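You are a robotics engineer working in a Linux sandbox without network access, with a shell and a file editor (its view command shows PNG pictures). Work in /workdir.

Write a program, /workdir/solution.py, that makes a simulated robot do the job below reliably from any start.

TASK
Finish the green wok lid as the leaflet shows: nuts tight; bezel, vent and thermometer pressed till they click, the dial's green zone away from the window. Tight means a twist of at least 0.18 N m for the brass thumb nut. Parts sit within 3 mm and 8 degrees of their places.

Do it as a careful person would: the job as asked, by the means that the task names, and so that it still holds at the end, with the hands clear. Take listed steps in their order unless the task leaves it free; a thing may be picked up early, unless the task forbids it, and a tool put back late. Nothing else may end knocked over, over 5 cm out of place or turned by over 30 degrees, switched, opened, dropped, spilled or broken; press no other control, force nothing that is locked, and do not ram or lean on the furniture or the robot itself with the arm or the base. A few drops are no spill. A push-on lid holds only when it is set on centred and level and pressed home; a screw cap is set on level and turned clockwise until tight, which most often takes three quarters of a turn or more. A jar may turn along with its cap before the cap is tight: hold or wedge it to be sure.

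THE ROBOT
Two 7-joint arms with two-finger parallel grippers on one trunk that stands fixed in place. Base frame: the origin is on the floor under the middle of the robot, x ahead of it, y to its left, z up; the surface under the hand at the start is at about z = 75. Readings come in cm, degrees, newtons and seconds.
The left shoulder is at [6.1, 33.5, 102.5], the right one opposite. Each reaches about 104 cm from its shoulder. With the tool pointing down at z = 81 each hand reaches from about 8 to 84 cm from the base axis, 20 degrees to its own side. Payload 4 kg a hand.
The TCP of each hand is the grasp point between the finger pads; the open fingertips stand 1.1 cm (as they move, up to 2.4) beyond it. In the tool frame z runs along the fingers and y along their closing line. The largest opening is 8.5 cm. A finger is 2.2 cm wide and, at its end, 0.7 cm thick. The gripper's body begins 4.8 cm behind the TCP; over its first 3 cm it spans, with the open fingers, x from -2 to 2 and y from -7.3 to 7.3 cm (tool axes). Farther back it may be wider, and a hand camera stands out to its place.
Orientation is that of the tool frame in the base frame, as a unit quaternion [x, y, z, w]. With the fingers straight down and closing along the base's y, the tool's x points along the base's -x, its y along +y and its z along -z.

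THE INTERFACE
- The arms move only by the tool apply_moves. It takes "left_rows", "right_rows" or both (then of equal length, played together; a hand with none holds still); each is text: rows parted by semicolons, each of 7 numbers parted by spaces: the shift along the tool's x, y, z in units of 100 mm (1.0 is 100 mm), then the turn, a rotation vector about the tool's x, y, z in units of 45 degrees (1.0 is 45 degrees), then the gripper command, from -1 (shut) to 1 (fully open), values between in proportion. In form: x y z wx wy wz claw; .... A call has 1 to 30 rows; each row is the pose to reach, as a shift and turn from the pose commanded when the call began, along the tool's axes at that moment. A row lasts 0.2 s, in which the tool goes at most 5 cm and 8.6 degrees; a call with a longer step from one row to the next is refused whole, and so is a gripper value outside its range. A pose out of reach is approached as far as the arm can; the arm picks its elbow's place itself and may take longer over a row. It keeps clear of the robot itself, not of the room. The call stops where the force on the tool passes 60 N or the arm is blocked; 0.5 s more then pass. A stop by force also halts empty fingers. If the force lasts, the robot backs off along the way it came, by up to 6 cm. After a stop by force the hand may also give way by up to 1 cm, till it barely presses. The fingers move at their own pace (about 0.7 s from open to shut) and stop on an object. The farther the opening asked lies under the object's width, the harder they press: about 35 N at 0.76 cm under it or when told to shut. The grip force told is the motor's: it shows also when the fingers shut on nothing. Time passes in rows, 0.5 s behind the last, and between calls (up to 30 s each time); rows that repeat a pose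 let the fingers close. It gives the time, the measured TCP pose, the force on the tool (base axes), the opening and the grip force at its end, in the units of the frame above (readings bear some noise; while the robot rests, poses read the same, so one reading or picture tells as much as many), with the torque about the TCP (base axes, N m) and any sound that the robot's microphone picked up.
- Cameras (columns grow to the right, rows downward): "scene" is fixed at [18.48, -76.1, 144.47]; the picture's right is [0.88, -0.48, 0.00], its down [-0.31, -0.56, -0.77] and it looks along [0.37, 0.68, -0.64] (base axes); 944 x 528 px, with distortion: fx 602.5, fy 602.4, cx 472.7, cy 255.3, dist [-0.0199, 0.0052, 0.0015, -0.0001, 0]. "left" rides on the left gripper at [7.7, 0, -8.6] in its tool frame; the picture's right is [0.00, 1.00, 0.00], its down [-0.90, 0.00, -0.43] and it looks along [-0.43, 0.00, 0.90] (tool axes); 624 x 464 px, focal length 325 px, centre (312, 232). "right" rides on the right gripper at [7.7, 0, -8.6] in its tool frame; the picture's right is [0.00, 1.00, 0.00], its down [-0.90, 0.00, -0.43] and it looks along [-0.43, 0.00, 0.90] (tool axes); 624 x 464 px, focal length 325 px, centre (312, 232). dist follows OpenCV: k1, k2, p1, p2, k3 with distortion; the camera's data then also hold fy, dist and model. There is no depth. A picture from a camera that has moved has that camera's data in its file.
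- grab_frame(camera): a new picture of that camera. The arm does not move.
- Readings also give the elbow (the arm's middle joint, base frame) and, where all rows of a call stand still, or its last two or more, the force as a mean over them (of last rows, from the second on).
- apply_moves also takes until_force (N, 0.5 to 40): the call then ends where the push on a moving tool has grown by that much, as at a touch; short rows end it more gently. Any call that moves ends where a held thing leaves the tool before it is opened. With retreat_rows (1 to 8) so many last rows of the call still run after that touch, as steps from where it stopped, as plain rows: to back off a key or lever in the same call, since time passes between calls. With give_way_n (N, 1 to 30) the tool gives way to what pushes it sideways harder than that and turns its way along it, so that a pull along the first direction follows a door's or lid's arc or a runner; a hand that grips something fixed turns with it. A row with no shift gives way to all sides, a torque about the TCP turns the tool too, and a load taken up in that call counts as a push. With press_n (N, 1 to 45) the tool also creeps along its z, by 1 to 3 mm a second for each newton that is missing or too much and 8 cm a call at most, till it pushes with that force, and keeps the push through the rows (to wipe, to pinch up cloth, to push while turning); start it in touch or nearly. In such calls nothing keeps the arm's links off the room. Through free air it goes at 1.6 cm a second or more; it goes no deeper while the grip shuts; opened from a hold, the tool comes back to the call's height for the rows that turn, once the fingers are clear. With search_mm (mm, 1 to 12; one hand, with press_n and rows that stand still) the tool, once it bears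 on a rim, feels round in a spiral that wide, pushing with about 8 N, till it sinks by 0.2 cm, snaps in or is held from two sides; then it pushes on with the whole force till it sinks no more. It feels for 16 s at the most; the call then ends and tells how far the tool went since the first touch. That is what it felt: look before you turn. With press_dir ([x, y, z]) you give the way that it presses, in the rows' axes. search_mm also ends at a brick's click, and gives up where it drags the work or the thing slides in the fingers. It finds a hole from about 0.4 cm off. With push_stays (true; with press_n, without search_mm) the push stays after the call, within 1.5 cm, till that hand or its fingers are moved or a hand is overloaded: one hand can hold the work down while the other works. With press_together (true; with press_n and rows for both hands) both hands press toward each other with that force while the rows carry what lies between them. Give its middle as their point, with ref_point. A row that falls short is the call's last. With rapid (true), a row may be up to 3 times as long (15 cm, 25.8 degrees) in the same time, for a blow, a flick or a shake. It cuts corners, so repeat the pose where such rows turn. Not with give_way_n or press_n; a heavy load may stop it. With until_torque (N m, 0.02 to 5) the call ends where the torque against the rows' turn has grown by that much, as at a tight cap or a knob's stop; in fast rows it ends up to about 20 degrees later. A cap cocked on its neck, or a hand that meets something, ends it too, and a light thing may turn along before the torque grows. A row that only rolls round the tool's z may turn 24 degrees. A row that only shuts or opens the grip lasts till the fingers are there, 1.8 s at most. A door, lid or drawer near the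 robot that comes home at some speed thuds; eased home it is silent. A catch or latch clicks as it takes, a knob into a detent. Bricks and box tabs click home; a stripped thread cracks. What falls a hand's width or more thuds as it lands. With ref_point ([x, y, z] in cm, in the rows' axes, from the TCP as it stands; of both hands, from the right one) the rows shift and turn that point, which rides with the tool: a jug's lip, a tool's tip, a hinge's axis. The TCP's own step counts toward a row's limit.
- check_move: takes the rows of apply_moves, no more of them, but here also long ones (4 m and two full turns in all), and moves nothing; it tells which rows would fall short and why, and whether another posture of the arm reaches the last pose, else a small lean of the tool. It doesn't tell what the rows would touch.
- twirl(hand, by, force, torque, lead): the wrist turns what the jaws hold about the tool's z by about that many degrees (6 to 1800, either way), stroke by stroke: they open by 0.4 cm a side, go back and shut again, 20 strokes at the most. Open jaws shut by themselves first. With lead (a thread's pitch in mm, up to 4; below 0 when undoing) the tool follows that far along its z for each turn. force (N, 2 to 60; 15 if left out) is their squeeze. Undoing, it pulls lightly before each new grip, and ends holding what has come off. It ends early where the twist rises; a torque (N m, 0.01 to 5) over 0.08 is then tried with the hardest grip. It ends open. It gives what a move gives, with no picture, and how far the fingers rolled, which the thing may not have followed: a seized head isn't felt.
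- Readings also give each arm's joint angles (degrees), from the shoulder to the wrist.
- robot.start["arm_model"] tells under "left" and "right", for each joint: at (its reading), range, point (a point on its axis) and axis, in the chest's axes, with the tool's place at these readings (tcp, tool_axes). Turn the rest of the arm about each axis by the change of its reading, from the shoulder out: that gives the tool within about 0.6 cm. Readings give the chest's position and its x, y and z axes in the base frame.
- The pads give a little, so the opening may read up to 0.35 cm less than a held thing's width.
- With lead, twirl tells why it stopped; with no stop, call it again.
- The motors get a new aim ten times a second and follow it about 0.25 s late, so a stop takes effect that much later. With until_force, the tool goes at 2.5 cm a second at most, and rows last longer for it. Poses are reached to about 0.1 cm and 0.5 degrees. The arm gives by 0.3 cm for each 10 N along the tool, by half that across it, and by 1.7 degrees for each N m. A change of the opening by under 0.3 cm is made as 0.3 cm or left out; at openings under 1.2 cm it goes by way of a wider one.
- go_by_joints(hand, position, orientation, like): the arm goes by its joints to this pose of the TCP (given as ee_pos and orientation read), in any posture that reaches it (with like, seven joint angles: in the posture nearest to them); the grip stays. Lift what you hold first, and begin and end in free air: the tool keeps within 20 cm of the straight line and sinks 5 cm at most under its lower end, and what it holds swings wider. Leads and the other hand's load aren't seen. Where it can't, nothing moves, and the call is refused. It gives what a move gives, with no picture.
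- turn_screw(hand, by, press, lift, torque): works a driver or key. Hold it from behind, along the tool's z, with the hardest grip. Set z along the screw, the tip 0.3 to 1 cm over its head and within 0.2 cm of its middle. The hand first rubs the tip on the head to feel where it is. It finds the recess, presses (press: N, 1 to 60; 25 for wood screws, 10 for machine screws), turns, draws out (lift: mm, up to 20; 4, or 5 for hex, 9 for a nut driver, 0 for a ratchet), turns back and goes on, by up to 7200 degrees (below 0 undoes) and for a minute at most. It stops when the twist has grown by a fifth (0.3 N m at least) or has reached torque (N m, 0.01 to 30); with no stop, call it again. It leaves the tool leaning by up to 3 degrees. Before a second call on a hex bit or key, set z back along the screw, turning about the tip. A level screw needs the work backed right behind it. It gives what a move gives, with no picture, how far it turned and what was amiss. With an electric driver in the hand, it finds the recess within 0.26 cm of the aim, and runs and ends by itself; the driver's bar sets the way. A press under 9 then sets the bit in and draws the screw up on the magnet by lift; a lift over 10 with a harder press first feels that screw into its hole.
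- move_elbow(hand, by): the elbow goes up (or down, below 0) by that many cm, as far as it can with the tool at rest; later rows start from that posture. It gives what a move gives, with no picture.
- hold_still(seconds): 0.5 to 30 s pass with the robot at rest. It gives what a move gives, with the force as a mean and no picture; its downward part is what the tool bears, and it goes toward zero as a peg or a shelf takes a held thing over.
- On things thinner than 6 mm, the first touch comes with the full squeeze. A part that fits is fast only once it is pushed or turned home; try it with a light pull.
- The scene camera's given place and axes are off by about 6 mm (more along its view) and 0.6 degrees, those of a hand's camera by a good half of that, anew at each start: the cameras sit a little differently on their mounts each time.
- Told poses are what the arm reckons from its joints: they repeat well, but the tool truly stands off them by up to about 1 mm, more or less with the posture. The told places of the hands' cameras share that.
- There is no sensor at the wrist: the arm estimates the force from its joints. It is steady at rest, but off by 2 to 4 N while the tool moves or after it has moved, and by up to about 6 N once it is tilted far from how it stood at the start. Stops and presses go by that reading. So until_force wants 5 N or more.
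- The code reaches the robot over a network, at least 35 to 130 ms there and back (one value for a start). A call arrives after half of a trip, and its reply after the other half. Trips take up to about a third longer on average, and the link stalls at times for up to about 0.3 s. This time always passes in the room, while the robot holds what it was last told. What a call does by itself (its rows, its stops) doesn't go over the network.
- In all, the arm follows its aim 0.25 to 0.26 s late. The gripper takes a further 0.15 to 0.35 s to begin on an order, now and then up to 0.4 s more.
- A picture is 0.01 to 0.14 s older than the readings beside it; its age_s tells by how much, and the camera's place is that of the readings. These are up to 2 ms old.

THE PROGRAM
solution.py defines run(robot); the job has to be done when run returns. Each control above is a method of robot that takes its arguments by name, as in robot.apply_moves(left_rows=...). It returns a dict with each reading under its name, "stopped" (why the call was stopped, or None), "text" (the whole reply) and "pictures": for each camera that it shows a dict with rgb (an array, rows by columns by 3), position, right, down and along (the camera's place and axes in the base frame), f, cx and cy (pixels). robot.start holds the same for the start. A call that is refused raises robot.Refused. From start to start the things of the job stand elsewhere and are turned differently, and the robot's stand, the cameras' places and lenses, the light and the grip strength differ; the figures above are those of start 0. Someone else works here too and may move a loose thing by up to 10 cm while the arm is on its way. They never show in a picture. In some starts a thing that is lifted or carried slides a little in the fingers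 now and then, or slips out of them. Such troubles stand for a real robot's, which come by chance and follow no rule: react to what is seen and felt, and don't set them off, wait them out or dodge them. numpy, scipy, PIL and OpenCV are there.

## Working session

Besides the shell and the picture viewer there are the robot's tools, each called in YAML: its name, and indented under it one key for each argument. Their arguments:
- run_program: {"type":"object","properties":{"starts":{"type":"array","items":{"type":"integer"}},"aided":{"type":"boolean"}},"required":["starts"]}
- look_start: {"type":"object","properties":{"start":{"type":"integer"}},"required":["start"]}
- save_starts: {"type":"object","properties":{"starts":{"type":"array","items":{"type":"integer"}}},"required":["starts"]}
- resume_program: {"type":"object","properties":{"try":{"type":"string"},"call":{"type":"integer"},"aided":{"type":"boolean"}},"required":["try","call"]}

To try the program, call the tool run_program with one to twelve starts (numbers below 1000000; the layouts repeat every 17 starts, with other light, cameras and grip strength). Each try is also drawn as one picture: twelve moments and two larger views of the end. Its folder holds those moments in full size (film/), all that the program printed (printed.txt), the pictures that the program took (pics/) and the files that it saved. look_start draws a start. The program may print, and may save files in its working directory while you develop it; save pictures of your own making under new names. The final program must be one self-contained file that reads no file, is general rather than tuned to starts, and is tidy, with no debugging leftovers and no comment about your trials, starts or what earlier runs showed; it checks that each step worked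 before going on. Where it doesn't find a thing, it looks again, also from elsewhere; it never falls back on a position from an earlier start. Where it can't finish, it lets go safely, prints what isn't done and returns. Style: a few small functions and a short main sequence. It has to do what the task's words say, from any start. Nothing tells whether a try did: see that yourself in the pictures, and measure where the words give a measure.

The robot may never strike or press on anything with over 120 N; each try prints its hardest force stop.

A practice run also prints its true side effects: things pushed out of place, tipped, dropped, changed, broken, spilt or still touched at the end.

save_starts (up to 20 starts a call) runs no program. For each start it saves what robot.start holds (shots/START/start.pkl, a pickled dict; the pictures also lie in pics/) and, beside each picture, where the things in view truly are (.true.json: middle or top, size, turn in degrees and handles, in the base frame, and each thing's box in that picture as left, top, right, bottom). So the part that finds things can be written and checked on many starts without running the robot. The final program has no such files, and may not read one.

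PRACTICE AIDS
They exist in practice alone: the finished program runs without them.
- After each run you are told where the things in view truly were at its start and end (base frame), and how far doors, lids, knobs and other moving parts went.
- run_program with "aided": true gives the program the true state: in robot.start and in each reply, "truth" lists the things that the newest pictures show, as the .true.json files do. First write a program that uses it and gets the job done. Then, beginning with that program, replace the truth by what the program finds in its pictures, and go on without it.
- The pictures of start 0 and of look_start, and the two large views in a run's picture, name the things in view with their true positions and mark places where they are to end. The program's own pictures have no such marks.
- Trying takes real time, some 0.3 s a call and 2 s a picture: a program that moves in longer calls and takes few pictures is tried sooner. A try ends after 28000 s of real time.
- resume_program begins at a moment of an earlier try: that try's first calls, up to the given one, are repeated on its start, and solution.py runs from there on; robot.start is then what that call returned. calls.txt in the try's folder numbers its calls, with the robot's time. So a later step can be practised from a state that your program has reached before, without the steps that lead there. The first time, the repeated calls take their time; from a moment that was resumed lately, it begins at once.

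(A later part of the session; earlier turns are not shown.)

```bash
cd /workdir; cat src/g_sight.py src/d_room.py
```

```text
# ---------------------------------------------------------------- finding things

FAINT, RECOGNISED, SURE = 0.8, 0.9, 1.15    # scores of a find


def ramp(values, none, full):
    return np.clip((values - none) / (full - none), 0, 1)


COLOURS = {
    'orange': lambda light, red, blue: ramp(red + 0.2 * blue, 0.1, 0.2) * ramp(blue, -0.1, -0.25),
    'red': lambda light, red, blue: ramp(red, 0.3, 0.55) * ramp(blue, -0.3, -0.1),
    'brass': lambda light, red, blue: (ramp(blue - 0.4 * np.maximum(light, 0), -0.15, -0.35)
                                       * ramp(red + 0.2 * blue, 0.16, 0.08)),
    'beech': lambda light, red, blue: ramp(0.6 * light + 3 * red - 0.3 * blue, -0.02, 0.3) * ramp(red, 0.3, 0.2),
    'pine': lambda light, red, blue: ramp(light + 2 * red, -0.15, 0.3) * ramp(red, -0.1, -0.05),
    'glass': lambda light, red, blue: ramp(red, -0.13, -0.2) * ramp(red, -0.5, -0.36) * ramp(light, -0.3, -0.1),
    'white': lambda light, red, blue: (ramp(blue, 0.08, 0.18) * ramp(abs(red + 0.13), 0.12, 0.06)
                                       * ramp(light, -0.55, -0.25)),
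    'dial': lambda light, red, blue: (ramp(np.maximum(blue, 0.4 * abs(red) * (light > 0.1)), 0.08, 0.18)
                                      * ramp(light + np.maximum(red, 0), -0.6, -0.25)),
    'black': lambda light, red, blue: (ramp(blue - 0.35 * light, 0.22, 0.38) * ramp(abs(red + 0.08), 0.35, 0.2)
                                       * ramp(light, 0, -0.2)),
    'print': lambda light, red, blue: ramp(np.maximum(blue, -red), 0.08, 0.16),
    'green': lambda light, red, blue: ramp(red, -0.2, -0.4),
}


def level_grid(middle, half, cell):
    """Points on a level plane; rows run along x and columns along y."""
    xs, ys = [np.arange(-round(h / cell), round(h / cell) + 1) * cell for h in np.broadcast_to(half, 2)]
    return np.stack(np.meshgrid(xs, ys, 0.0, indexing='ij'), axis=-1)[:, :, 0] + middle


def colour_map(view, colour, grid, others=()):
    """At each point: 0.5 where the view shows the colour, -0.5 where it shows another, 0 where it shows nothing."""
    seen = unhidden(grid, view, others)
    likeness = COLOURS[colour](*cv2.split(view.sample(view.tints, view.project(grid))))
    return (likeness - 0.5) * seen, seen


def outline(shape, where, grid, eye):
    """Which points of a grid the shape covers or lies behind, as seen from a point."""
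    beyond = (grid + 12 * unit(grid - eye)).reshape(-1, 3)
    return shape.hides(apply(inverse(where), beyond), apply(inverse(where), eye)).reshape(grid.shape[:2])


def contrast(colours, seen, inside, rim=3):
    """For each shift of an outline, how much more of the colour lies inside it than close round it."""
    disc = cv2.getStructuringElement(cv2.MORPH_ELLIPSE, (2 * rim + 1,) * 2)
    around = cv2.dilate(inside.astype(np.uint8), disc) > inside

    def mean(mask):
        total, count = [cv2.filter2D(np.float32(image), -1, np.float32(mask), borderType=cv2.BORDER_CONSTANT)
                        for image in (colours, seen)]
        return total / np.maximum(count, 0.7 * mask.sum() + 1)

    return mean(inside) - mean(around)


def likely_spots(solid, colour, views, ground, headings=(0,), cell=0.25, count=8):
    """The points and headings at which the colour makes a patch like the solid's top, the likeliest first."""
    grid = level_grid([62, 0, 0], (36, 58), cell)
    grid[..., 2] = ground.under(grid)[..., 0] + solid.middle[2]
    colours, seen = np.sum([colour_map(view, colour, grid) for view in views], axis=0)
    patch = level_grid(solid.middle, solid.span + 5 * cell, cell)
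    outlines = [outline(solid, pose(axes=turn(UP, angle)), patch, 500 * UP) for angle in headings]
    scores = np.array([contrast(colours / np.maximum(seen, 1), seen > 0, inside) for inside in outlines])
    best, spots = scores.max(axis=0), []
    while len(spots) < count and best.max() > 0.2:
        at = np.unravel_index(best.argmax(), best.shape)
        spots.append((grid[at], headings[scores[:, at[0], at[1]].argmax()]))
        best[np.linalg.norm((grid - grid[at])[..., :2], axis=-1) < solid.span] = 0
    return spots


def nearest_views(views, solid, where, others=(), count=3):
    """The views that show the most of a solid, from near and from above."""
    points = apply(where, solid.points[::7] + (solid.middle - solid.points[::7]) * 0.1)
    shares = [unhidden(points + 0.5 * UP, view, others).mean() for view in views]
    worth = [share ** 3 / np.sum((view.eye - where[:3, 3]) ** 2) for share, view in zip(shares, views)]
    return [views[i] for i in np.argsort(worth)[::-1][:count] if shares[i] > 0.4 and worth[i] > 0.3 * max(worth)]


class Surroundings:
    """What some views show of a part's colour round a point."""

    def __init__(self, name, point, views, others):
        self.name, self.shape, self.views = name, SHAPES[name], views
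        self.cell = np.clip(self.shape.span / 14, 0.1, 0.2)
        self.grid = level_grid(point, np.hypot(self.shape.span, self.shape.height / 2) + 1.7, self.cell)
        self.maps = [colour_map(view, KINDS[name].colour, self.grid, others) for view in views]
        self.offsets = self.grid - point

    def match(self, where, reach=1.2):
        """The part at this pose, moved level by as far as the reach to where its colour fits best."""
        scores = np.mean([contrast(*colours, outline(self.shape, where, self.grid, view.eye))
                          for colours, view in zip(self.maps, self.views)], axis=0)
        scores[np.linalg.norm(self.offsets, axis=-1) > reach] = -1
        at = np.unravel_index(scores.argmax(), scores.shape)
        return Thing(self.name, shifted(where, self.offsets[at]), scores[at])


def resting(shape, axes, point, ground, overhang=0.45):
    """The pose in which the shape lies with its middle over the point. Its rim may touch what stands beside it."""
    where = pose(point - axes @ shape.middle, axes)
    points = apply(where, shape.points)
    inward = (point - points) * [1, 1, 0]
    points += unit(inward) * np.minimum(np.linalg.norm(inward, axis=1, keepdims=True), overhang)
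    return shifted(where, (ground.under(points)[:, 0] - points[:, 2]).max() * UP)


def dial_turned(where, views):
    """The thermometer's pose, turned about its axis so that its y points at the green zone."""
    ring = apply(where, ring_edges([0, 0, SHAPES['thermometer'].height], 1.26, 120)[:, :3])
    tints = np.mean([view.sample(view.tints, view.project(ring)[None])[0] for view in views], axis=0)
    zones = np.zeros((120, 3))
    zones[-10:], zones[:17], zones[17:43], zones[43:70] = (0, 1, 0), (0, 1, 0), (0, -1, -1), (0, -0.5, 1)
    scores = [np.sum(np.roll(zones - zones.mean(axis=0), shift, axis=0) * tints) for shift in range(120)]
    return where @ pose(axes=turn(UP, 3 * np.argmax(scores)))


def ways_to_lie(shape, where, ground):
    """The pose set down on the ground and, where that is uneven, also tipped as far as it would go."""
    middle, axes = apply(where, shape.middle), where[:3, :3]
    ways = [resting(shape, axes, middle, ground)]
    if np.ptp(ground.under(apply(where, shape.points))[:, 0]) > 0.1:
        tips = [turn(turn(UP, a)[0], by) for a in range(0, 360, 15) for by in range(0, 31, 3)]
        tipped = min((resting(shape, tip @ axes, middle, ground, 0) for tip in tips),
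                     key=lambda at: apply(at, shape.middle)[2])
        if angle_between(tipped[:3, 2], axes[:, 2]) > 4:
            ways.append(tipped)
    return ways


def refined(where, near, others, loose=False):
    """The part, fitted from this pose to the edges in the views and scored by edges and colour."""
    if near.name == 'thermometer':
        where = dial_turned(where, near.views)
    scale = max(view.focal / np.linalg.norm(view.eye - where[:3, 3]) for view in near.views)
    reaches = np.maximum(np.array([0.35, 0.25, 0.15, 0.1, 0]) * scale, 2).round()
    spin = 6 if near.shape.long or near.name == 'thermometer' or 35 < tilt(where) < 145 else 0.1
    slack = [0.4, 0.4, 0.1, 1, 1, spin] if loose else [0.4, 0.4, 0.02, 0.1, 0.1, spin]
    where, met = fit(near.shape, where, near.views, slack, reaches, others=others)
    return Thing(near.name, where, met + near.match(where, 0).score)


def best_reading(name, point, angle, views, ground, others):
    """Of the ways in which a part may be lying at about this point, the one that the views bear out best."""
    shape, kind = SHAPES[name], KINDS[name]
    views = nearest_views(views, shape, pose(point - shape.middle, turn(UP, angle)), others)
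    near, found = Surroundings(name, point, views, others), []
    for rest, lift in itertools.product(kind.rests if views else (), (0, STAND_TOP * UP) if name == 'shield' else (0,)):
        angles = angle + np.array([-4, 0, 4]) if shape.long else range(0, 360, 20 if rest % 180 else 360)
        poses = [shifted(resting(shape, turn(UP, a) @ turn([1, 0, 0], rest), point, ground), lift) for a in angles]
        for match in sorted(map(near.match, poses), key=lambda part: -part.score)[:1 if shape.long else 3]:
            for tipped, where in enumerate(ways_to_lie(shape, match.where, ground) if match.score > 0.2 else ()):
                found.append(refined(shifted(where, lift), near, others, tipped))
                found[-1].score -= 0.05 * bool(rest % 180)
    best = max(found, key=lambda part: part.score, default=Thing(name, pose(point)))
    rival = max((part.score for part in found if abs(tilt(part.where) - tilt(best.where)) > 30), default=0)
    return replace(best, sure=best.score > max(rival + 0.12, SURE))


def propped(part, views, ground, others):
    """The part as it would lie with one side on something else, tipped as the views bear out best."""
    near = Surroundings(part.name, part.middle, views, others)
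    tips = [turn(part.where[:3, :3] @ turn(UP, angle)[0], by) for angle in range(0, 360, 45) for by in (10, 22)]
    poses = [near.match(resting(part.shape, tip @ part.where[:3, :3], part.middle, ground, 0)).where for tip in tips]
    best = max((refined(where, near, others, loose=True) for where in poses), key=lambda found: found.score)
    return replace(best, score=best.score - 0.15)


def find_parts(name, views, ground, others):
    shape = SHAPES[name]
    spots = likely_spots(shape, KINDS[name].colour, views, ground, range(0, 180, 10 if shape.long else 180))
    return [best_reading(name, *spot, views, ground, others) for spot in spots]


def find_patch(name, colour, views, headings):
    """A large thing, placed where its first solid makes the best patch of its colour."""
    spots = likely_spots(SHAPES[name].members[0][0], colour, views, Relief([]), headings, count=1)
    if not spots:
        raise Setback(f'the {name} is not to be seen')
    return Thing(name, pose([*spots[0][0][:2], TABLE], turn(UP, spots[0][1])))


def fitted_all_round(thing, shape, views, step, likely=()):
    """The thing, fitted to the views from the turn about the vertical that suits them best."""
    points = apply(thing.where, shape.members[0][0].points[::5])
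    views = sorted(views, key=lambda view: -view.shows(points).mean())[:3]
    slack = [1, 1, 0.005, 0.02, 0.02, 6]
    turned = [thing.where @ pose(axes=turn(UP, angle)) for angle in range(0, 360, step)]
    rough = sorted((fit(shape, where, views[:2], slack, (10, 8, 6, 4)) for where in turned), key=lambda pair: -pair[1])
    fits = [fit(shape, where, views, slack, (6, 5, 4, 3, 2, 2)) for where, _ in rough[:5]]
    for guess in *likely, *[where for where, _ in fits]:
        if best_met(fits)[1] < WELL_MET:
            fits.append(fit_from_round_about(shape, guess, views, slack))
    return Thing(thing.name, *best_met(fits), shape)


# ---------------------------------------------------------------- room for the hand

def box_points(low, high, step):
    grid = np.stack(np.meshgrid(*[np.linspace(a, b, int((b - a) / step) + 2) for a, b in zip(low, high)]), -1)
    return grid[np.any((grid == low) | (grid == high), axis=-1)]


@functools.cache
def hand_points(opening):
    """Points all over the fingers, the gripper, the wrist and what is bolted to it, in the tool frame."""
    points = [box_points((-2.1, -6.4 - opening / 8, -7.8), (2.1, 6.4 + opening / 8, -4.7), 1.1),
              box_points((-6.8, -4.3, -14), (4.3, 4.3, -7.8), 1.6), box_points((-4.5, -4.5, -31), (4.5, 4.5, -14), 4),
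              box_points((4.3, -2.3, -13), (11.5, 2.3, -7.2), 1.6), box_points((4, -5, -18), (10, 5, -13), 4)]
    for behind in 0, 0.3, 0.6, 1, 1.5, 2.2, 3, 3.7, 4.6, 5.6, 6.6:
        across = np.linspace(-1, 1, 6) * (PAD_HALF_WIDTH if behind < 3.5 else 2)
        aside = opening / 2 + np.linspace(0, finger_thickness(behind), 3)
        points.append(list(itertools.product(across, [*aside, *-aside], [fingertip(opening) - behind])))
    return np.vstack(points)


class Relief:
    """How high things stand, on a grid over the table, once for each of four margins round them."""
    CELL, CORNER, SIZE = 0.1, np.array([10, -75]), np.array([1000, 1500])
    MARGINS = (0.15, 0.4, 0.8, 2.0)
    GAPS = np.array([0.1, 0.15, 0.2, 2.0])

    def __init__(self, things):
        patches = []
        for thing in things:
            for solid, at in thing.shape.members:
                rings = apply(thing.where, at + solid.rings)
                for band in np.concatenate([rings, np.roll(rings, 1, axis=0)], axis=1):
                    patches.append((band[:, 2].max(), cv2.convexHull(self.cells(band))))
        layers = [np.full(self.SIZE[::-1], TABLE, np.float32) for _ in self.MARGINS]
        for height, outline in sorted(patches, key=lambda patch: patch[0]):
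            for layer, margin in zip(layers, self.MARGINS if height > TABLE else ()):
                cv2.fillConvexPoly(layer, outline, height)
                cv2.polylines(layer, [outline], True, height, int(2 * margin / self.CELL))
        self.heights = np.dstack(layers)

    def cells(self, points):
        return np.clip(np.round((points[..., :2] - self.CORNER) / self.CELL), 0, self.SIZE - 1).astype(np.int32)

    def under(self, points):
        cells = self.cells(points)
        return self.heights[cells[..., 1], cells[..., 0]]

    def lift_needed(self, tools, points):
        """For each tool pose and margin, how much higher the tool would have to be for its points to be clear."""
        points = points @ tools[:, :3, :3].transpose(0, 2, 1) + tools[:, None, :3, 3]
        return (self.under(points) - points[..., 2:]).max(axis=1) + self.GAPS
```

```bash
cd /workdir; cat src/a_geom.py src/b_shapes.py
```

```text
"""Assembles the green wok lid in the order of its leaflet.

Parts are found by colour and then measured by fitting their outlines to the hand cameras' pictures. Each one is
gripped, measured again in the fingers, set on its place by sight and feel, and checked before the next is fetched.
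Lengths are in cm, angles in degrees, poses are 4 x 4 matrices in the base frame.
"""
import functools
import itertools
from dataclasses import dataclass, replace

import cv2
import numpy as np
from scipy.spatial.transform import Rotation

UP = np.array([0.0, 0.0, 1.0])
TABLE = 75.0


class Setback(Exception):
    """A step did not work out; it may be tried again."""


# ---------------------------------------------------------------- geometry

def turn(axis, degrees):
    return Rotation.from_rotvec(np.radians(degrees) * unit(np.asarray(axis, float))).as_matrix()


def pose(position=(0, 0, 0), axes=None):
    result = np.eye(4)
    result[:3, 3] = position
    if axes is not None:
        result[:3, :3] = axes
    return result


def shifted(start, by):
    return pose(by) @ start


def inverse(transform):
    return np.linalg.inv(transform)


def apply(transform, points):
    return np.asarray(points, float) @ transform[:3, :3].T + transform[:3, 3]


def unit(vectors):
    return vectors / np.maximum(np.linalg.norm(vectors, axis=-1, keepdims=True), 1e-9)


def angle_between(a, b):
    return np.degrees(np.arccos(np.clip(np.sum(unit(a) * unit(b), axis=-1), -1, 1)))


def tilt(transform):
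    return angle_between(transform[..., :3, 2], UP)


def heading(vector):
    return np.degrees(np.arctan2(vector[1], vector[0]))


def wrapped(degrees):
    return (degrees + 180) % 360 - 180


def distance(a, b):
    """Level distance between two poses."""
    return np.linalg.norm(a[:2, 3] - b[:2, 3])


def levelled(transform):
    """The pose with its z turned straight up by the shortest way."""
    axis = transform[:3, 2]
    hinge = np.cross(axis, UP) if np.hypot(*axis[:2]) > 1e-6 else transform[:3, 0]
    return pose(transform[:3, 3], turn(hinge, angle_between(axis, UP)) @ transform[:3, :3])


def tool_axes(yaw, pitch=0.0):
    """Fingers down; yaw 180 has the camera ahead, and a positive pitch leans the fingertips toward the camera."""
    return turn(UP, yaw) @ np.diag([-1.0, 1.0, -1.0]) @ turn([0, 1, 0], pitch)


def tool_yaw(tool):
    return heading(tool[:3, 1]) - 90


# ---------------------------------------------------------------- shapes

def ring_edges(centre, radius, count, contrast=0):
    """Rows of point, tangent and contrast (1: brighter inside, -1: darker inside, 0: either) round a level circle."""
    a = np.linspace(0, 2 * np.pi, count, endpoint=False)
    out = np.c_[np.cos(a), np.sin(a), np.zeros(count)]
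    return np.c_[centre + radius * out, np.cross(UP, out), np.full(count, contrast)]


def line_edges(a, b, count, contrast=0):
    return np.c_[np.linspace(a, b, count), np.tile(np.subtract(b, a), (count, 1)), np.full(count, contrast)]


def moved_edges(transform, edges):
    return np.c_[apply(transform, edges[:, :3]), edges[:, 3:6] @ transform[:3, :3].T, edges[:, 6]]


class Solid:
    """A profile of (radius, height) points swept round the z axis, or round a rectangular core for a long part."""
    CELL = 0.02

    def __init__(self, profile, core=(0, 0), marks=None, crisp=True):
        self.profile, self.core, self.crisp = np.array(profile, float), np.array(core, float), crisp
        self.marks = np.zeros((0, 7)) if marks is None else marks
        self.radius, self.height = self.profile.max(axis=0)
        self.span = np.linalg.norm(self.core) + self.radius
        self.members = [(self, np.zeros(3))]
        self.long = bool(self.core.any())
        self.sides = np.roll(self.profile, -1, axis=0) - self.profile
        self.normals = unit(self.sides[:, ::-1] * [1, -1])
        self.section = np.zeros((int(self.height / self.CELL) + 3, int(self.radius / self.CELL) + 3), np.uint8)
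        cv2.fillPoly(self.section, [np.round(self.profile / self.CELL + [0, 1]).astype(np.int32)], 1)
        self.out = ring_edges(0, 1, int(np.clip(20 * self.radius, 16, 80)))[:, :3]
        self.spine = np.sign(np.round(self.out, 6)) * np.append(self.core, 0)
        for out in (1, 0, 0), (0, 1, 0), (-1, 0, 0), (0, -1, 0):
            flank = np.cross(UP, out) * np.append(self.core, 0)
            flank = np.linspace(-flank, flank, int(3 * np.linalg.norm(flank)) + 2)[1:-1] + out * np.append(self.core, 0)
            self.spine, self.out = np.vstack([self.spine, flank]), np.vstack([self.out, np.tile(out, (len(flank), 1))])
        self.rings = self.spine + self.profile[:, :1, None] * self.out + self.profile[:, 1:, None] * UP
        self.points = self.rings.reshape(-1, 3)
        self.middle = UP * self.CELL * np.average(np.arange(len(self.section)) - 1, weights=self.section.sum(axis=1))

    def contains(self, points):
        radius = np.linalg.norm(np.maximum(np.abs(points[..., :2]) - self.core, 0), axis=-1)
        rows = np.clip(np.round(points[..., 2] / self.CELL + 1), 0, self.section.shape[0] - 1).astype(int)
        columns = np.minimum(np.round(radius / self.CELL), self.section.shape[1] - 1).astype(int)
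        return self.section[rows, columns] > 0

    def hides(self, points, eye):
        rays = unit(eye - points) + 1e-9
        half = self.core + self.radius
        near, far = np.sort([(np.r_[-half, 0] - points) / rays, (np.r_[half, self.height] - points) / rays], axis=0)
        enter, leave = np.maximum(near.max(axis=1), 0.07), far.min(axis=1)
        hidden = enter < leave
        steps = enter[hidden, None] + (leave - enter)[hidden, None] * np.linspace(0, 1, 24) ** 1.5
        hidden[hidden] = self.contains(points[hidden, None] + rays[hidden, None] * steps[..., None]).any(axis=1)
        return hidden

    def edges(self, eye):
        """The creases, outlines and marks that are seen from a point."""
        if not self.crisp:
            return self.marks
        faces = self.normals[:, :1, None] * self.out + self.normals[:, 1:, None] * UP
        before = np.roll(faces, 1, axis=0)
        seen, seen_before = [np.sum(f * (eye - self.rings), axis=2) > 0 for f in (faces, before)]
        crease = np.sum(faces * before, axis=2) < 0.88
        keep = ((seen != seen_before) | (seen & crease)) & (self.profile[:, :1] > 0)
        tangents = np.broadcast_to(np.cross(UP, self.out), self.rings.shape)
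        found = [np.c_[self.rings[keep], tangents[keep], unit(faces + before)[keep]]]
        for corner, side, (out, up) in zip(self.profile, self.sides, self.normals):
            graze = (out * corner[0] - up * (eye[2] - corner[1])) / max(out * np.hypot(*eye[:2]), 1e-9)
            if abs(graze) < 0.97 and out > 0 and np.hypot(*side) > 0.2 and not self.long:
                along = corner + np.linspace(0.1, 0.9, int(np.hypot(*side) * 4) + 1)[:, None] * side
                for a in np.radians(heading(eye)) + np.array([1, -1]) * np.arccos(graze):
                    plane = np.array([[np.cos(a), np.sin(a), 0], UP])
                    found.append(np.c_[along @ plane, np.tile(np.r_[side @ plane, [out, up] @ plane], (len(along), 1))])
        found = np.vstack(found)
        found = found[~self.hides(found[:, :3] + 0.04 * found[:, 6:], eye)]
        marks = self.marks if eye[2] > self.height else self.marks[:0]
        return np.vstack([np.c_[found[:, :6], np.zeros(len(found))], marks])


class Group:
    """Solids that stand together, each as a pair of shape and place."""

    def __init__(self, *members):
        self.members = [(solid, np.array(at, float)) for solid, at in members]

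    def hides(self, points, eye):
        return np.any([solid.hides(points - at, eye - at) for solid, at in self.members], axis=0)

    def edges(self, eye):
        found = [moved_edges(pose(at), solid.edges(eye - at)) for solid, at in self.members]
        owner = np.repeat(np.arange(len(found)), [len(edges) for edges in found])
        found = np.vstack(found)
        hidden = [solid.hides(found[:, :3] + 0.03 * UP - at, eye - at) & (owner != index)
                  for index, (solid, at) in enumerate(self.members)]
        return found[~np.any(hidden, axis=0)]


def block(length, width, height, corner=0.02):
    return Solid([(0, 0), (corner, 0), (corner, height), (0, height)], (length / 2 - corner, width / 2 - corner))


def tube(inner, outer, height):
    return Solid([(inner, 0), (outer, 0), (outer, height), (inner, height)])


def stud_holes(radius, height):
    return np.vstack([ring_edges([x, 0, height], radius, 24, -1) for x in (-STUD_X, STUD_X)])


def dial_marks(height):
    """The hub and the outlines of the three zones; the green one lies toward +y."""
    arcs = np.vstack([ring_edges([0, 0, height], 1.02, 48, 1), ring_edges([0, 0, height], 1.51, 60, -1)])
    arcs = arcs[arcs[:, 1] > -0.45 * np.hypot(arcs[:, 0], arcs[:, 1])]
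    border = line_edges((1.1, 0, height), (1.43, 0, height), 5)
    borders = [moved_edges(pose(axes=turn(UP, angle)), border) for angle in (-30, 50, 130, 210)]
    return np.vstack([arcs, ring_edges([0, 0, height], 0.2, 12, -1), *borders])


STUD_X, LID_TOP, STUD_TOP, STAND_TOP = 5.2, 4.5, 11.0, 1.2
WINDOW, VENT, DIAL_HOLE, STUDS = (0, -5.6), (-4, 5.8), (3.6, 5.6), [(-STUD_X, 0), (STUD_X, 0)]
DOME_MARKS = np.vstack([ring_edges([0, 0, LID_TOP], 9.5, 90), ring_edges([*VENT, LID_TOP], 0.8, 28, -1),
                        ring_edges([*DIAL_HOLE, LID_TOP], 0.35, 16, -1), ring_edges([*WINDOW, LID_TOP], 1.78, 36)])
DOME = Solid([(0, 0), (13.85, 0), (13.85, 0.4), (13.1, 0.5), (12.6, 2.2), (11.3, 3.7), (9.5, 4.5), (0, 4.5)],
             marks=DOME_MARKS, crisp=False)
STUD = Solid([(0, 0), (0.3, 0), (0.3, 6.38), (0.2, 6.5), (0, 6.5)])
SHAPES = {
    'lid': Group((DOME, (0, 0, 0)), (tube(2.48, 2.66, 0.7), (*WINDOW, LID_TOP)),
                 *[(STUD, (*at, LID_TOP)) for at in STUDS]),
    'board': Group((block(23, 14.9, 0.8), (0, 0, 0)), (block(13.9, 2.2, 1), (-3.47, 3.8, 0.8)),
                   (tube(0.42, 0.8, 1.1), (0.52, -3.95, 0.8)), (tube(0.42, 0.8, 2.4), (7.55, -3.8, 0.8))),
    'stand': Group(*[(block(1.6, 5.6, STAND_TOP), (x, 0, -STAND_TOP)) for x in (-3, 3)]),
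    'leaflet': Group((block(4, 42.5, 0.1), (0, 0, 0)),
                     *[(block(1.5, 43, 1.75 * (x + 1.5)), (x - 1.3, 0, 0)) for x in np.arange(0, 16, 1.5)]),
    'seal': Solid([(1.8, 0), (2.22, 0), (2.3, 0.08), (2.3, 0.42), (2.22, 0.5), (1.8, 0.5)]),
    'pane': Solid([(0, 0), (2.3, 0), (2.3, 0.5), (0, 0.5)]),
    'bezel': Solid([(2.68, 0), (3, 0), (3, 1), (2.8, 1.2), (1.85, 1.2), (1.85, 0.9), (2.68, 0.9)]),
    'thermometer': Solid([(0, 0), (0.1, 0), (0.3, 0.4), (0.3, 2.4), (2, 2.4), (1.98, 3.53), (1.8, 3.6), (0, 3.6)],
                         marks=dial_marks(3.6)),
    'grommet': Solid([(0.38, 0), (0.65, 0), (0.78, 0.15), (0.78, 0.6), (1.2, 0.6), (1.2, 1.5),
                      (0.48, 1.5), (0.38, 1.4)]),
    'valve': Solid([(0, 0), (0.23, 0), (0.33, 0.12), (0.33, 0.8), (1.2, 0.8), (1.2, 1.65), (0.8, 1.9), (0, 2)]),
    'washer': Solid([(0.33, 0.1), (0.42, 0), (1.29, 0), (1.29, 0.8), (0.42, 0.8), (0.33, 0.7)]),
    'shield': Solid([(0, 0), (1.4, 0), (1.4, 0.3), (0, 0.3)], (5.6, 0.3), stud_holes(0.36, 0.3)),
    'post': Solid([(0.33, 0), (1.35, 0), (1.35, 0.5), (0.9, 1.05), (0.9, 2.8), (0.44, 2.8), (0.33, 2.7)]),
    'bar': Solid([(0, 0), (1.3, 0), (1.3, 1.6), (0, 1.6)], (5.6, 0.1), stud_holes(0.36, 1.6)),
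    'nut': Solid([(0.32, 0), (0.9, 0), (0.9, 0.34), (1.25, 0.34), (1.25, 1.34), (0.32, 1.34)]),
}


@dataclass(eq=False)
class Thing:
    """Something on the table, with how well the pictures bear it out."""
    name: str
    where: np.ndarray
    score: float = 0.0
    shape: object = None
    sure: bool = False

    def __post_init__(self):
        self.shape = self.shape or SHAPES[self.name]

    @property
    def middle(self):
        return apply(self.where, self.shape.middle)

    def covers(self, point):
        x, y, z = np.abs(np.r_[(point - self.middle)[:2], 0] @ self.where[:3, :3])
        return np.linalg.norm(np.maximum([x, y] - self.shape.core, 0)) < self.shape.radius and z < self.shape.height


@dataclass
class Kind:
    """How a part is told and handled."""
    colour: str
    grip_height: float        # the middle of the band that the fingers take
    rests: tuple = (0,)       # the tilts at which it can lie
    drop: float = 0.0         # it may be let go this far above its place
    locks: bool = False       # it has to click or be screwed tight
    lean: float = 30.0        # the most that the tool may lean as it sets the part
    proud: float = 0.3        # lowered into its opening, it may still stand this far above its place
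    squash: float = 0.0       # its radius looks this much smaller between the fingers
    wall: float = 0.0         # a soft ring is taken by its wall, which holds the fingers this far apart


KINDS = {
    'seal': Kind('orange', 0.25, drop=0.8, wall=0.85),
    'pane': Kind('glass', 0.25, drop=0.5, squash=0.02),
    'bezel': Kind('white', 0.5, (0, 180), locks=True),
    'thermometer': Kind('dial', 2.95, (0, 52, 90, 180), locks=True, lean=55, proud=1.4),
    'grommet': Kind('black', 1.05, (0, 47, 90, 180), locks=True, lean=55, squash=0.03),
    'valve': Kind('red', 1.22, (0, 40, 90, 180), locks=True, lean=55, squash=0.04),
    'washer': Kind('white', 0.4, (0, 90), drop=0.8, squash=0.07),
    'shield': Kind('white', 0.0, drop=1.8),
    'post': Kind('black', 2.1, (0, 100, 180), drop=0.5),
    'bar': Kind('beech', 0.8, (0, 90), drop=0.5),
    'nut': Kind('brass', 0.8, (0, 90, 180), locks=True, lean=0),
}


@dataclass(eq=False)
class Step:
    """A part's place on the lid, and the height at which it first meets what receives it."""
    name: str
    spot: tuple
    seat: float
    entry: float

    @property
    def depth(self):
        return self.entry - self.seat

    def on(self, lid):
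        return lid.where @ pose([*self.spot, self.seat])


STEPS = [Step('seal', WINDOW, 4.5, 5.2), Step('pane', WINDOW, 5.0, 5.2), Step('bezel', WINDOW, 4.6, 5.2),
         Step('thermometer', DIAL_HOLE, 2.1, 4.5), Step('grommet', VENT, 3.9, 4.5), Step('valve', VENT, 4.6, 5.4),
         *[Step('washer', stud, 4.5, STUD_TOP) for stud in STUDS], Step('shield', (0, 0), 5.3, STUD_TOP),
         *[Step('post', stud, 5.6, STUD_TOP) for stud in STUDS], Step('bar', (0, 0), 8.4, STUD_TOP),
         *[Step('nut', stud, 10.0, STUD_TOP) for stud in STUDS]]
```

```bash
cd /workdir; cat src/c_camera.py; cat dev/head.py; cat /tmp/sub.py; cat /tmp/v.py; cat lg lgx
```

```text
# ---------------------------------------------------------------- the gripper and its camera

MOUNT = pose([7.7, 0, -8.6], turn([0, 1, 0], -25.5) @ turn(UP, 90))
PAD_LENGTH, PAD_HALF_WIDTH, FULL_OPENING = 3.74, 1.1, 8.5
BARELY_MET, WELL_MET = 0.28, 0.42    # shares of a shape's edges that a fit finds in the pictures


def fingertip(opening):
    """How far the fingertips stand beyond the TCP."""
    return np.interp(opening, [0, 2.44, 3.44, 4.64, 6.04, 7.3, 8.52], [2.4, 2.39, 2.32, 2.17, 1.88, 1.54, 1.1])


def finger_thickness(behind_tip):
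    return np.interp(behind_tip, [0.6, 1.5, 3.7, 4.6, 7.0], [0.7, 1.45, 1.9, 3.1, 4.0])


def pad_edges(opening):
    """The edges of the finger pads and of the bright strips on their flanks, in the tool frame."""
    x, y, tip = PAD_HALF_WIDTH, opening / 2, fingertip(opening)
    inner, outer, root = y + 0.146, y + 0.66, tip - PAD_LENGTH
    one = np.vstack([line_edges((x, inner, tip - 0.6), (x, inner, root + 0.1), 14, 1),
                     line_edges((x, outer, root + 0.1), (x, outer, tip - 0.6), 14, 1),
                     line_edges((x, inner + 0.08, root), (x, outer - 0.08, root), 5, 1),
                     line_edges((-x, y, tip - 0.6), (-x, y, root + 0.3), 12),
                     line_edges((-0.55, y, tip), (0.55, y, tip), 6),
                     line_edges((0.88, y + 0.1, tip - 0.03), (0.88, outer - 0.1, tip - 0.03), 4)])
    return np.vstack([one, one * [1, -1, 1, 1, -1, 1, -1]])


class View:
    """A picture of a hand camera, with the pose of its tool, the opening of its fingers and what they hold."""

    def __init__(self, picture, tool, mount, opening, held=()):
        self.rgb = cv2.GaussianBlur(picture['rgb'].astype(np.float32), (0, 0), 0.6)
        self.focal, self.centre = picture['f'], np.array([picture['cx'], picture['cy']])
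        self.tool, self.mount, self.opening, self.held = tool, mount, opening, held
        self.camera = tool @ mount
        self.eye, self.axes = self.camera[:3, 3], self.camera[:3, :3]

    def project(self, points):
        local = (points - self.eye) @ self.axes
        return self.centre + self.focal * local[..., :2] / np.maximum(local[..., 2:], 0.1)

    def shows(self, points):
        """Which points lie in the picture and are not behind a finger."""
        pixels = self.project(points)
        shown = np.all((pixels > 3) & (pixels < np.array(self.rgb.shape[1::-1]) - 4), axis=-1)
        eye = self.mount[:3, 3]
        rays = apply(inverse(self.tool), points[shown]) - eye
        planes = np.array([2.0, 1.5, 1.15, 0.6, 0, -0.6, -1.15])
        share = (planes - eye[0]) / np.minimum(rays[..., :1], -1e-6)
        behind_tip = fingertip(self.opening) - (eye[2] + share * rays[..., 2:])
        aside = np.abs(eye[1] + share * rays[..., 1:2]) - self.opening / 2
        blocked = (share < 1) & (behind_tip > np.where(planes > 1.2, PAD_LENGTH, -0.1))
        blocked &= (aside > np.where(share > 0.9, 0.15, -0.08)) & (aside < finger_thickness(behind_tip) + 0.1)
        shown[shown] = ~blocked.any(axis=-1)
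        return shown

    def tints(self):
        """How light, how red and how blue each pixel is, on log scales on which the table's wood is zero."""
        hue, saturation, value = cv2.split(cv2.cvtColor(self.rgb / 255, cv2.COLOR_RGB2HSV))
        wood = (abs(hue - 37) < 15) & (abs(saturation - 0.39) < 0.21) & (value > 0.3)
        table = np.median(self.rgb[wood], axis=0) if wood.mean() > 0.02 else np.float32([156, 134, 103])
        red, green, blue = cv2.split(np.log((self.rgb + 2) / (table + 2)))
        return cv2.merge([green, red - green, blue - green])

    def sample(self, image, pixels):
        pixels = pixels.astype(np.float32)
        return cv2.remap(image, pixels[..., 0], pixels[..., 1], cv2.INTER_CUBIC, borderMode=cv2.BORDER_REPLICATE)

    def trace(self, edges):
        """The pixels of edge points, and the edges' normals there."""
        pixels = self.project(edges[:, :3])
        along = unit(self.project(edges[:, :3] + 0.01 * unit(edges[:, 3:6])) - pixels)
        return pixels, along[:, ::-1] * [1, -1]

    def steps_across(self, edges, reach):
        """For each edge point the offset in pixels to the clearest step nearby, its strength, and the normal."""
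        pixels, normals = self.trace(edges)
        offsets = np.arange(-reach - 1, reach + 1.01, 0.5)
        colours = self.sample(self.rgb, pixels[:, None] + normals[:, None] * offsets[:, None])
        change, offsets = colours[:, 2:] - colours[:, :-2], offsets[1:-1]
        signed = np.maximum(0, 1.7 * edges[:, 6:] * change.mean(axis=2))
        strength = np.where(edges[:, 6:] == 0, np.linalg.norm(change, axis=2), signed)
        left, middle, right = strength[:, :-2], strength[:, 1:-1], strength[:, 2:]
        peaks = np.where((middle >= left) & (middle >= right), middle, 0)
        best = np.argmax(peaks * np.exp(-(offsets[1:-1] / reach) ** 2), axis=1)
        left, middle, right = (a[np.arange(len(best)), best] for a in (left, peaks, right))
        fine = np.clip(0.25 * (left - right) / np.minimum(left - 2 * middle + right, -1e-6), -0.5, 0.5)
        return offsets[1:-1][best] + fine, middle, normals


def unhidden(points, view, others):
    """Which points show in a view, past the other things."""
    seen = view.shows(points)
    for other in (*others, *view.held):
        back = inverse(other.where)
        seen[seen] = ~other.shape.hides(apply(back, points[seen] + 0.05 * UP), apply(back, view.eye))
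    return seen


def visible_edges(shape, where, view, others=()):
    edges = moved_edges(where, shape.edges(apply(inverse(where), view.eye)))
    return edges[unhidden(edges[:, :3], view, others)]


def fit(shape, guess, views, slack, reaches=(4, 3, 2, 2), basis=np.eye(3), start=None, others=()):
    """Lays a shape's edges on those of the pictures. Gives its pose and the share of its edges that were met.

    slack holds how far the pose may be off the guess: three shifts and three turns, along the basis' axes.
    """
    where = guess if start is None else start
    spread = np.kron(np.eye(2), basis) * np.r_[slack[:3], np.radians(slack[3:])]
    prior = np.linalg.inv(spread @ spread.T)
    met = 0.0
    for reach in reaches:
        pivot = where[:3, 3]
        gone = np.r_[pivot - guess[:3, 3], Rotation.from_matrix(where[:3, :3] @ guess[:3, :3].T).as_rotvec()]
        normal_matrix, pull, hits = prior.copy(), -prior @ gone, []
        for view in views:
            edges = visible_edges(shape, where, view, others)
            if len(edges) < 8:
                continue
            offsets, strength, normals = view.steps_across(edges, reach)
            local = (edges[:, :3] - view.eye) @ view.axes
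            depth = local[:, 2:]
            slope = np.c_[normals, -np.sum(normals * local[:, :2] / depth, axis=1)] * view.focal / depth @ view.axes.T
            jacobian = np.c_[slope, np.cross(edges[:, :3] - pivot, slope)]
            clear = strength ** 2 / (strength ** 2 + 12.0 ** 2)
            weights = clear / (1 + (offsets / (0.3 * reach)) ** 2)
            normal_matrix += jacobian.T @ (jacobian * weights[:, None])
            pull += jacobian.T @ (weights * offsets)
            hits.append(clear * np.exp(-offsets ** 2))
        if not hits:
            return where, 0.0
        step = np.linalg.solve(normal_matrix, pull)
        where = pose(pivot + step[:3], Rotation.from_rotvec(step[3:]).as_matrix() @ where[:3, :3])
        met = np.concatenate(hits).mean()
    return where, met


def fit_from_round_about(shape, guess, views, slack, others=()):
    """Fits a large shape from the guess and from round it, and from farther off if it is met badly."""
    fits = []
    for radius, count in (0, 1), (0.5, 6), (1, 12):
        for by in ring_edges(0, radius, count)[:, :3]:
            fits.append(fit(shape, shifted(guess, by), views, slack, (8, 6, 4, 3, 2, 2), others=others))
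        if radius and best_met(fits)[1] > WELL_MET:
            break
    return best_met(fits)


def best_met(fits):
    return max(fits, key=lambda found: found[1])


class Pads:
    def __init__(self, opening):
        self.lines = pad_edges(opening)

    def edges(self, eye):
        return self.lines


def calibrate(picture, opening):
    """How the camera really sits on the tool, from the fingers in its picture; and how well they were met."""
    view, pads = View(picture, pose(), MOUNT, opening), Pads(opening)
    view.shows = lambda points: np.ones(len(points), bool)
    soft = cv2.GaussianBlur(view.rgb[..., 2], (0, 0), 1.5)
    shifts = np.array(list(itertools.product(np.arange(-1.3, 1.31, 0.1), repeat=3)))
    pixels, normals = view.project(pads.lines[:, :3] + shifts[:, None]), view.trace(pads.lines)[1]
    change = view.sample(soft, pixels + normals / 2) - view.sample(soft, pixels - normals / 2)
    score = np.minimum(np.where(pads.lines[:, 6] == 0, np.abs(change), pads.lines[:, 6] * change), 6).mean(axis=1)
    tool, met = fit(pads, pose(), [view], [0.5] * 3 + [0.3] * 3, (4, 3, 2, 2, 2), start=pose(shifts[score.argmax()]))
    return inverse(tool) @ MOUNT, met

import pickle, time
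np.set_printoptions(precision=2, suppress=True, linewidth=200)
LOG = open('log.txt', 'w', buffering=1)
VIEWS = open('views.pkl', 'wb')
NV = [0]
def note(*a):
    print(*a, file=LOG)
def fmt(T): return '%s ax%s h%.1f' % (T[:3, 3], T[:2, 2] * 57.3, heading(T[:3, 0]))
class Proxy:
    def __init__(s, robot):
        s.r, s.start, s.Refused, s.truth, s.n = robot, robot.start, robot.Refused, {}, 0
        s.seen(robot.start)
        pickle.dump({k: v for k, v in robot.start.items()}, open('start.pkl', 'wb'))
    def seen(s, r):
        if r.get('truth'): s.last = r['truth']
    def __getattr__(s, name):
        def f(**kw):
            s.n += 1
            r = getattr(s.r, name)(**kw); s.seen(r)
            side = kw.get('hand') or kw.get('camera') or ('left' if 'left_rows' in kw else 'right')
            o = {k: (v.count(';') + 1 if k.endswith('rows') and isinstance(v, str) else np.round(v, 2).tolist() if isinstance(v, (list, float)) else v) for k, v in kw.items()}
            if name == 'grab_frame': note('  #%d look %s v%d' % (s.n, side, NV[0])); return r
            if side + '_ee_pos' not in r: note('  #%d' % s.n, name, r['text'][:300]); return r
            g = lambda k: np.array(r[side + '_' + k])
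            extra = [l for l in r['text'].split('\n') if l and not l.startswith(('left_', 'right_', 'time', 'chest', 'truth'))]
            note('  #%d t%.0f' % (s.n, r['time']), name[:5], *['%s=%s' % kv for kv in o.items() if kv[0] not in ('position', 'orientation')], g('ee_pos'), 'F', g('contact_force').round(0), 'Tz %.2f' % g('torque')[2], 'w%.2f/%.0f' % (g('opening'), g('grasp_force')), 'q', g('joint angles').round(0).astype(int), '|', r['stopped'] or '', ' '.join(extra)[:400])
            return r
        return f
_look = Arm.look
def look(self):
    v = _look(self); v.index = NV[0]; NV[0] += 1
    pickle.dump(dict(call=self.robot.n, side=self.side, tool=v.tool, mount=v.mount, opening=v.opening, f=v.focal, c=v.centre, load=self.load and (self.load.name, self.load.held), truth=getattr(self.robot, 'last', None)), VIEWS); VIEWS.flush()
    return v
Arm.look = look
_run = run
def run(robot):
    _run(Proxy(robot))
def sub(f,a,b):
    f='/workdir/src/'+[x for x in __import__('os').listdir('/workdir/src') if x.startswith(f+'_')][0]
    s=open(f).read(); assert s.count(a)==1,(f,a,s.count(a)); open(f,'w').write(s.replace(a,b))
def cut(f,a,z,b):
    f='/workdir/src/'+[x for x in __import__('os').listdir('/workdir/src') if x.startswith(f+'_')][0]
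    s=open(f).read(); assert s.count(a)==1,(f,a,s.count(a)); i=s.index(a); j=s.index(z,i+1) if z else len(s); open(f,'w').write(s[:i]+b+s[j:])
exec(open('dev/lib.py').read())
# v.py run idx... : whole pictures
run=sys.argv[1]; M=run_views(run)
sheet([gam(mview(M[int(i)]).raw,.75) for i in sys.argv[2:]],3 if len(sys.argv)>6 else 2)
#!/bin/bash
# lg run_start from to
sed -n "$2,$3p" runs/$1/log.txt | sed -E "s/ q \[[^]]*\]//; s/apply //; s/_rows//; s/(left|right) joints allow a turn about the tool's z of: \[[^]]*\]//; s/ \((left|right) hand\): the force on the tool changed by as much as was asked; the commanded pose now lies on the row's line, as far along as the tool got/ TOUCH/; s/ press_dir=\[[^]]*\]//; s/\[\{'name.*'centre': (\[[^]]*\]).*'yaw': ([^,]*), 'tilt': ([^,]*),.*/ true \1 \2 \3/; s/stops so far.*//; s/ +/ /g" | cut -c1-${4:-260}
#!/bin/bash
# lgx run pattern before after [width]: log round the first match, compact
n=$(grep -n -m${6:-1} -E "$2" runs/$1/log.txt | tail -1 | cut -d: -f1); ./lg $1 $((n-$3>0?n-$3:1)) $((n+$4)) ${5:-170} | sed -E 's/ Tz [-0-9.]+//; s/stopped in row [0-9]+ TOUCH.*/TOUCH/'
```

```bash
cd /workdir; cat dev/lib.py | head -90; python3 /tmp/v.py 016_start59 59 60 61 97; grep -n -E "SETBACK|fetch|DONE|scrutin|shield" runs/016_start59/log.txt | cut -c1-200 | tail -50
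```

```text
import sys, glob, pickle, types, time
sys.path.insert(0,'/workdir/dev')
import geo
from geo import load, sheet, gam
for f in sorted(glob.glob('/workdir/src/[a-y]_*.py')): exec(compile(open(f).read(),f,'exec'))
np.set_printoptions(precision=3, suppress=True, linewidth=170)
def mounts(start):
    return {s:calibrate(start['pictures'][s],start[s+'_opening'])[0] for s in ('left','right')}
def view_of(p,M,side=None):
    if 'p' in p: tool=pose(p['p'],p['R'])
    else: tool=pose(p['position'],np.c_[p['right'],p['down'],p['along']])@inverse(MOUNT)
    v=View(p,tool,M[p.get('side',side)],p.get('w',8.5)); v.raw=p['rgb']; return v
def crop(v,X,hw,hh,z,items=(),g=.7):
    u=np.round(v.project(np.asarray(X,float))).astype(int); im=cv2.copyMakeBorder(v.raw,300,300,300,300,0); u=np.clip(u,-100,700)
    c=gam(cv2.resize(im[300+u[1]-hh:300+u[1]+hh,300+u[0]-hw:300+u[0]+hw],None,fx=z,fy=z,interpolation=cv2.INTER_CUBIC),g)
    for sh,T in items:
        for q in v.project(visible_edges(sh,T,v)[:,:3]): cv2.circle(c,tuple(np.round((q-u+[hw,hh]+.5)*z-.5).astype(int).tolist()),1 if z>2.2 else 0,(255,0,255),-1)
    return c
import os
if os.path.exists('/workdir/v/a.png'): os.remove('/workdir/v/a.png')
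def run_views(run):
    f=open(f'/workdir/runs/{run}/views.pkl','rb'); out=[]
    files=[p for p in sorted(glob.glob(f'/workdir/runs/{run}/pics/*.png'),key=lambda p:int(os.path.basename(p).split('_')[0])) if not os.path.basename(p).startswith('000')]
    while True:
        try: m=pickle.load(f)
        except Exception: break
        m['file']=files[len(out)]; out.append(m)
    return out
def mview(m):
    rgb=cv2.imread(m['file'])[:,:,::-1].copy()
    v=View(dict(rgb=rgb,f=m['f'],cx=m['c'][0],cy=m['c'][1]),m['tool'],m['mount'],m['opening']); v.raw=rgb; v.meta=m; return v
def over(v,items,others=(),g=.7,z=1):
    im=gam(cv2.resize(v.raw,None,fx=z,fy=z,interpolation=cv2.INTER_CUBIC),g)
    for sh,T in items:
        for q in v.project(visible_edges(sh,T,v,others)[:,:3]): cv2.circle(im,tuple(np.round((q+.5)*z-.5).astype(int).tolist()),0,(255,0,255),-1)
    return im
NAMES={'orange window seal':'seal','window pane':'pane','heat shield':'shield','beech lid bar':'bar','white heat washer':'washer','black lid post':'post','window bezel':'bezel','black vent grommet':'grommet','red steam valve':'valve','lid thermometer':'thermometer','brass thumb nut':'nut'}
def true_pose(t):
    n=NAMES[t['name']]; R=turn(UP,t['yaw'])@turn([1,0,0],t['tilt'] if t['tilt']>170 else 0)
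    return n,pose(np.array(t['centre'])-R@[0,0,SHAPES[n].height/2],R)
def dataset(s,pat='*'):
    d=f'/workdir/runs/006_start{s}/'; M=mounts(load(d+'start.pkl')); out=[]
    for f in sorted(glob.glob(d+pat+'.pkl')):
        b=os.path.basename(f)[:-4]
        if b in('start','truth'): continue
        v=view_of(load(f),M); v.name=b; out.append(v)
    return out,load(d+'truth.pkl')
DS=(17,19,23,24,25,27,29,30)
def fixtures(T):
    l=[t for t in T if t['name']=='green wok lid'][0]; lid=pose([*l['centre'][:2],75],turn(UP,l['yaw']))
    sh=[t for t in T if t['name']=='heat shield'][0]; o=np.round((np.array(sh['centre'])-[75.8,-31.5,76.2])/5)*5
    lf=[t for t in T if t['name']=='wok lid leaflet'][0]
    return [Thing('lid',lid),Thing('board',pose(o+[65.2,19.5,75])),Thing('leaflet',pose([lf['centre'][0]-7.5,lf['centre'][1],75],turn(UP,lf['yaw']+90)))]
import json
class R:
    def __init__(s,st): s.start=st
def world(s):
    st=load(f'shots/{s}/start.pkl'); T={}
    for f in glob.glob(f'shots/{s}/pics/*.true.json'):
        for t in json.load(open(f))['things']: T[t['name'],tuple(t['centre'])]=t
    T=list(T.values())
    if not any(t['name']=='wok lid leaflet' for t in T): T.append(dict(name='wok lid leaflet',centre=[89,-6,0],yaw=-90))
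    arms=[Arm(R(st),sd) for sd in('left','right')]
    fix=fixtures(T); parts=[Thing(*true_pose(t)) for t in T if t['name'] in NAMES]
    for p in parts:
        if p.name=='shield': fix.append(Thing('stand',p.where)); p.where[2,3]=76.2
        elif p.name in('seal','pane'): p.where[2,3]=76.8
        else: p.where=ways_to_lie(p.shape,p.where,Relief(fix[:2]))[-1]
    if s==13:
        g=[p for p in parts if p.name=='grommet'][0]; g.where=resting(g.shape,turn(UP,30)@turn([1,0,0],90),g.middle,Relief([]))
    return arms,fix,parts
def note(*a): print(*a)
def fmt(T): return '%s ax%s h%.1f' % (T[:3, 3].round(2), (T[:2, 2] * 57.3).round(1), heading(T[:3, 0]))
def bench_of(run, lid, done):
    b=Bench(R(load(f'/workdir/runs/{run}/start.pkl'))); b.done=STEPS[:done]; b.lid=Thing('lid',pose([*lid[:2],75],turn(UP,lid[2])),1,b.assembly); return b
22:    shield 1.62 [ 70.78 -36.53  76.19] ax[0.   0.01] h89.9 sure 
44:===== fetch seal right cost 3.2 from [53.77 18.   76.8 ] ax[-0.    0.01] h0.0 held [0.   1.88 2.6 ] ax[-0.  0.] h130.0 leans 0 0
72:DONE seal
73:===== fetch pane left cost 2.0 from [60.85 17.77 76.79] ax[ 0.   -0.01] h0.0 held [0.   0.   2.28] ax[ 0. -0.] h20.0 leans 0 0
101:DONE pane
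102:===== fetch bezel left cost 6.0 from [65.65 30.05 75.  ] ax[-0.01  0.01] h0.0 held [0.   0.   2.09] ax[-0.  0.] h-100.0 leans 0 0
143:DONE bezel
144:===== fetch thermometer left cost 6.4 from [85.   15.23 75.01] ax[ 0.   -0.01] h-128.1 held [-1.36 -0.    4.87] ax[19.6  0. ] h90.0 leans 20 20
173:DONE thermometer
174:===== fetch grommet left cost 4.6 from [66.82 17.84 75.81] ax[-0. -0.] h-0.0 held [-0.88  0.    3.27] ax[ 9.95 -0.  ] h-20.3 leans 10 10
204:DONE grommet
205:===== fetch valve right cost 0.0 from [52.81  5.67 75.  ] ax[ 0. -0.] h-0.0 held [0.   0.   3.31] ax[0. 0.] h50.0 leans 0 0
236:DONE valve
237:===== fetch washer right cost 0.8 from [ 58.77 -37.68  74.99] ax[ 0. -0.] h0.0 held [-0.    0.    2.63] ax[0. 0.] h60.0 leans 0 0
264:DONE washer
265:===== fetch washer right cost 4.4 from [ 75.56 -30.05  75.  ] ax[-0. -0.] h-0.0 held [-0.42  0.    2.63] ax[9.95 0.  ] h40.4 leans 10 10
293:DONE washer
294:===== fetch shield right cost 7.4 from [ 70.78 -36.53  76.19] ax[0.   0.01] h89.9 held [ 0.   -0.    2.17] ax[-0.  0.] h-0.0 leans 0 0
303:held shield met 0.45 best 0 0.00 moved [-0.   -0.01  0.09] [-0.38 -0.57  0.03] w 3.41
307:held shield met 0.46 best 0 0.00 moved [ 0.01 -0.    0.09] [-0.56  0.93 -0.05] w 3.41
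310:SETBACK shield the shield has left the fingers
335:    shield 1.22 [ 63.13 -10.76  80.7 ] ax[-0.    0.01] h89.4 sure 
337:===== fetch shield right cost 7.9 from [ 63.13 -10.76  80.7 ] ax[-0.    0.01] h89.4 held [0.   0.   2.27] ax[-0. -0.] h-0.0 leans 0 0
346:SETBACK shield the fingers did not get the shield
372:    shield 1.35 [ 62.78 -10.47  80.71] ax[-0.01  0.  ] h84.2 sure 
375:===== fetch shield right cost 8.1 from [ 62.78 -10.47  80.71] ax[-0.01  0.  ] h84.2 held [0.   0.   2.17] ax[-9.91  4.99] h-0.0 leans 11 11
383:SETBACK shield the fingers did not get the shield
417:SETBACK shield the shield is not to be seen
442:    shield 1.24 [ 62.8  -10.58  81.5 ] ax[-0.   -0.01] h84.5 sure 
444:    shield 0.85 [89.65 55.69 75.  ] ax[-0. -0.] h0.6  x
445:===== fetch shield right cost 5.9 from [ 62.8  -10.58  81.5 ] ax[-0.   -0.01] h84.5 held [0.59 0.   2.13] ax[9.95 0.  ] h-0.0 leans 10 10
453:SETBACK shield the fingers did not get the shield
479:    shield 1.21 [ 62.61 -10.45  80.84] ax[25.81  5.88] h85.6 sure 
482:===== fetch shield right cost 13.0 from [ 62.61 -10.45  80.84] ax[25.81  5.88] h85.6 held [0.   0.   1.87] ax[ 0.   12.89] h-0.0 leans 16 13
490:SETBACK shield the fingers did not get the shield
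```

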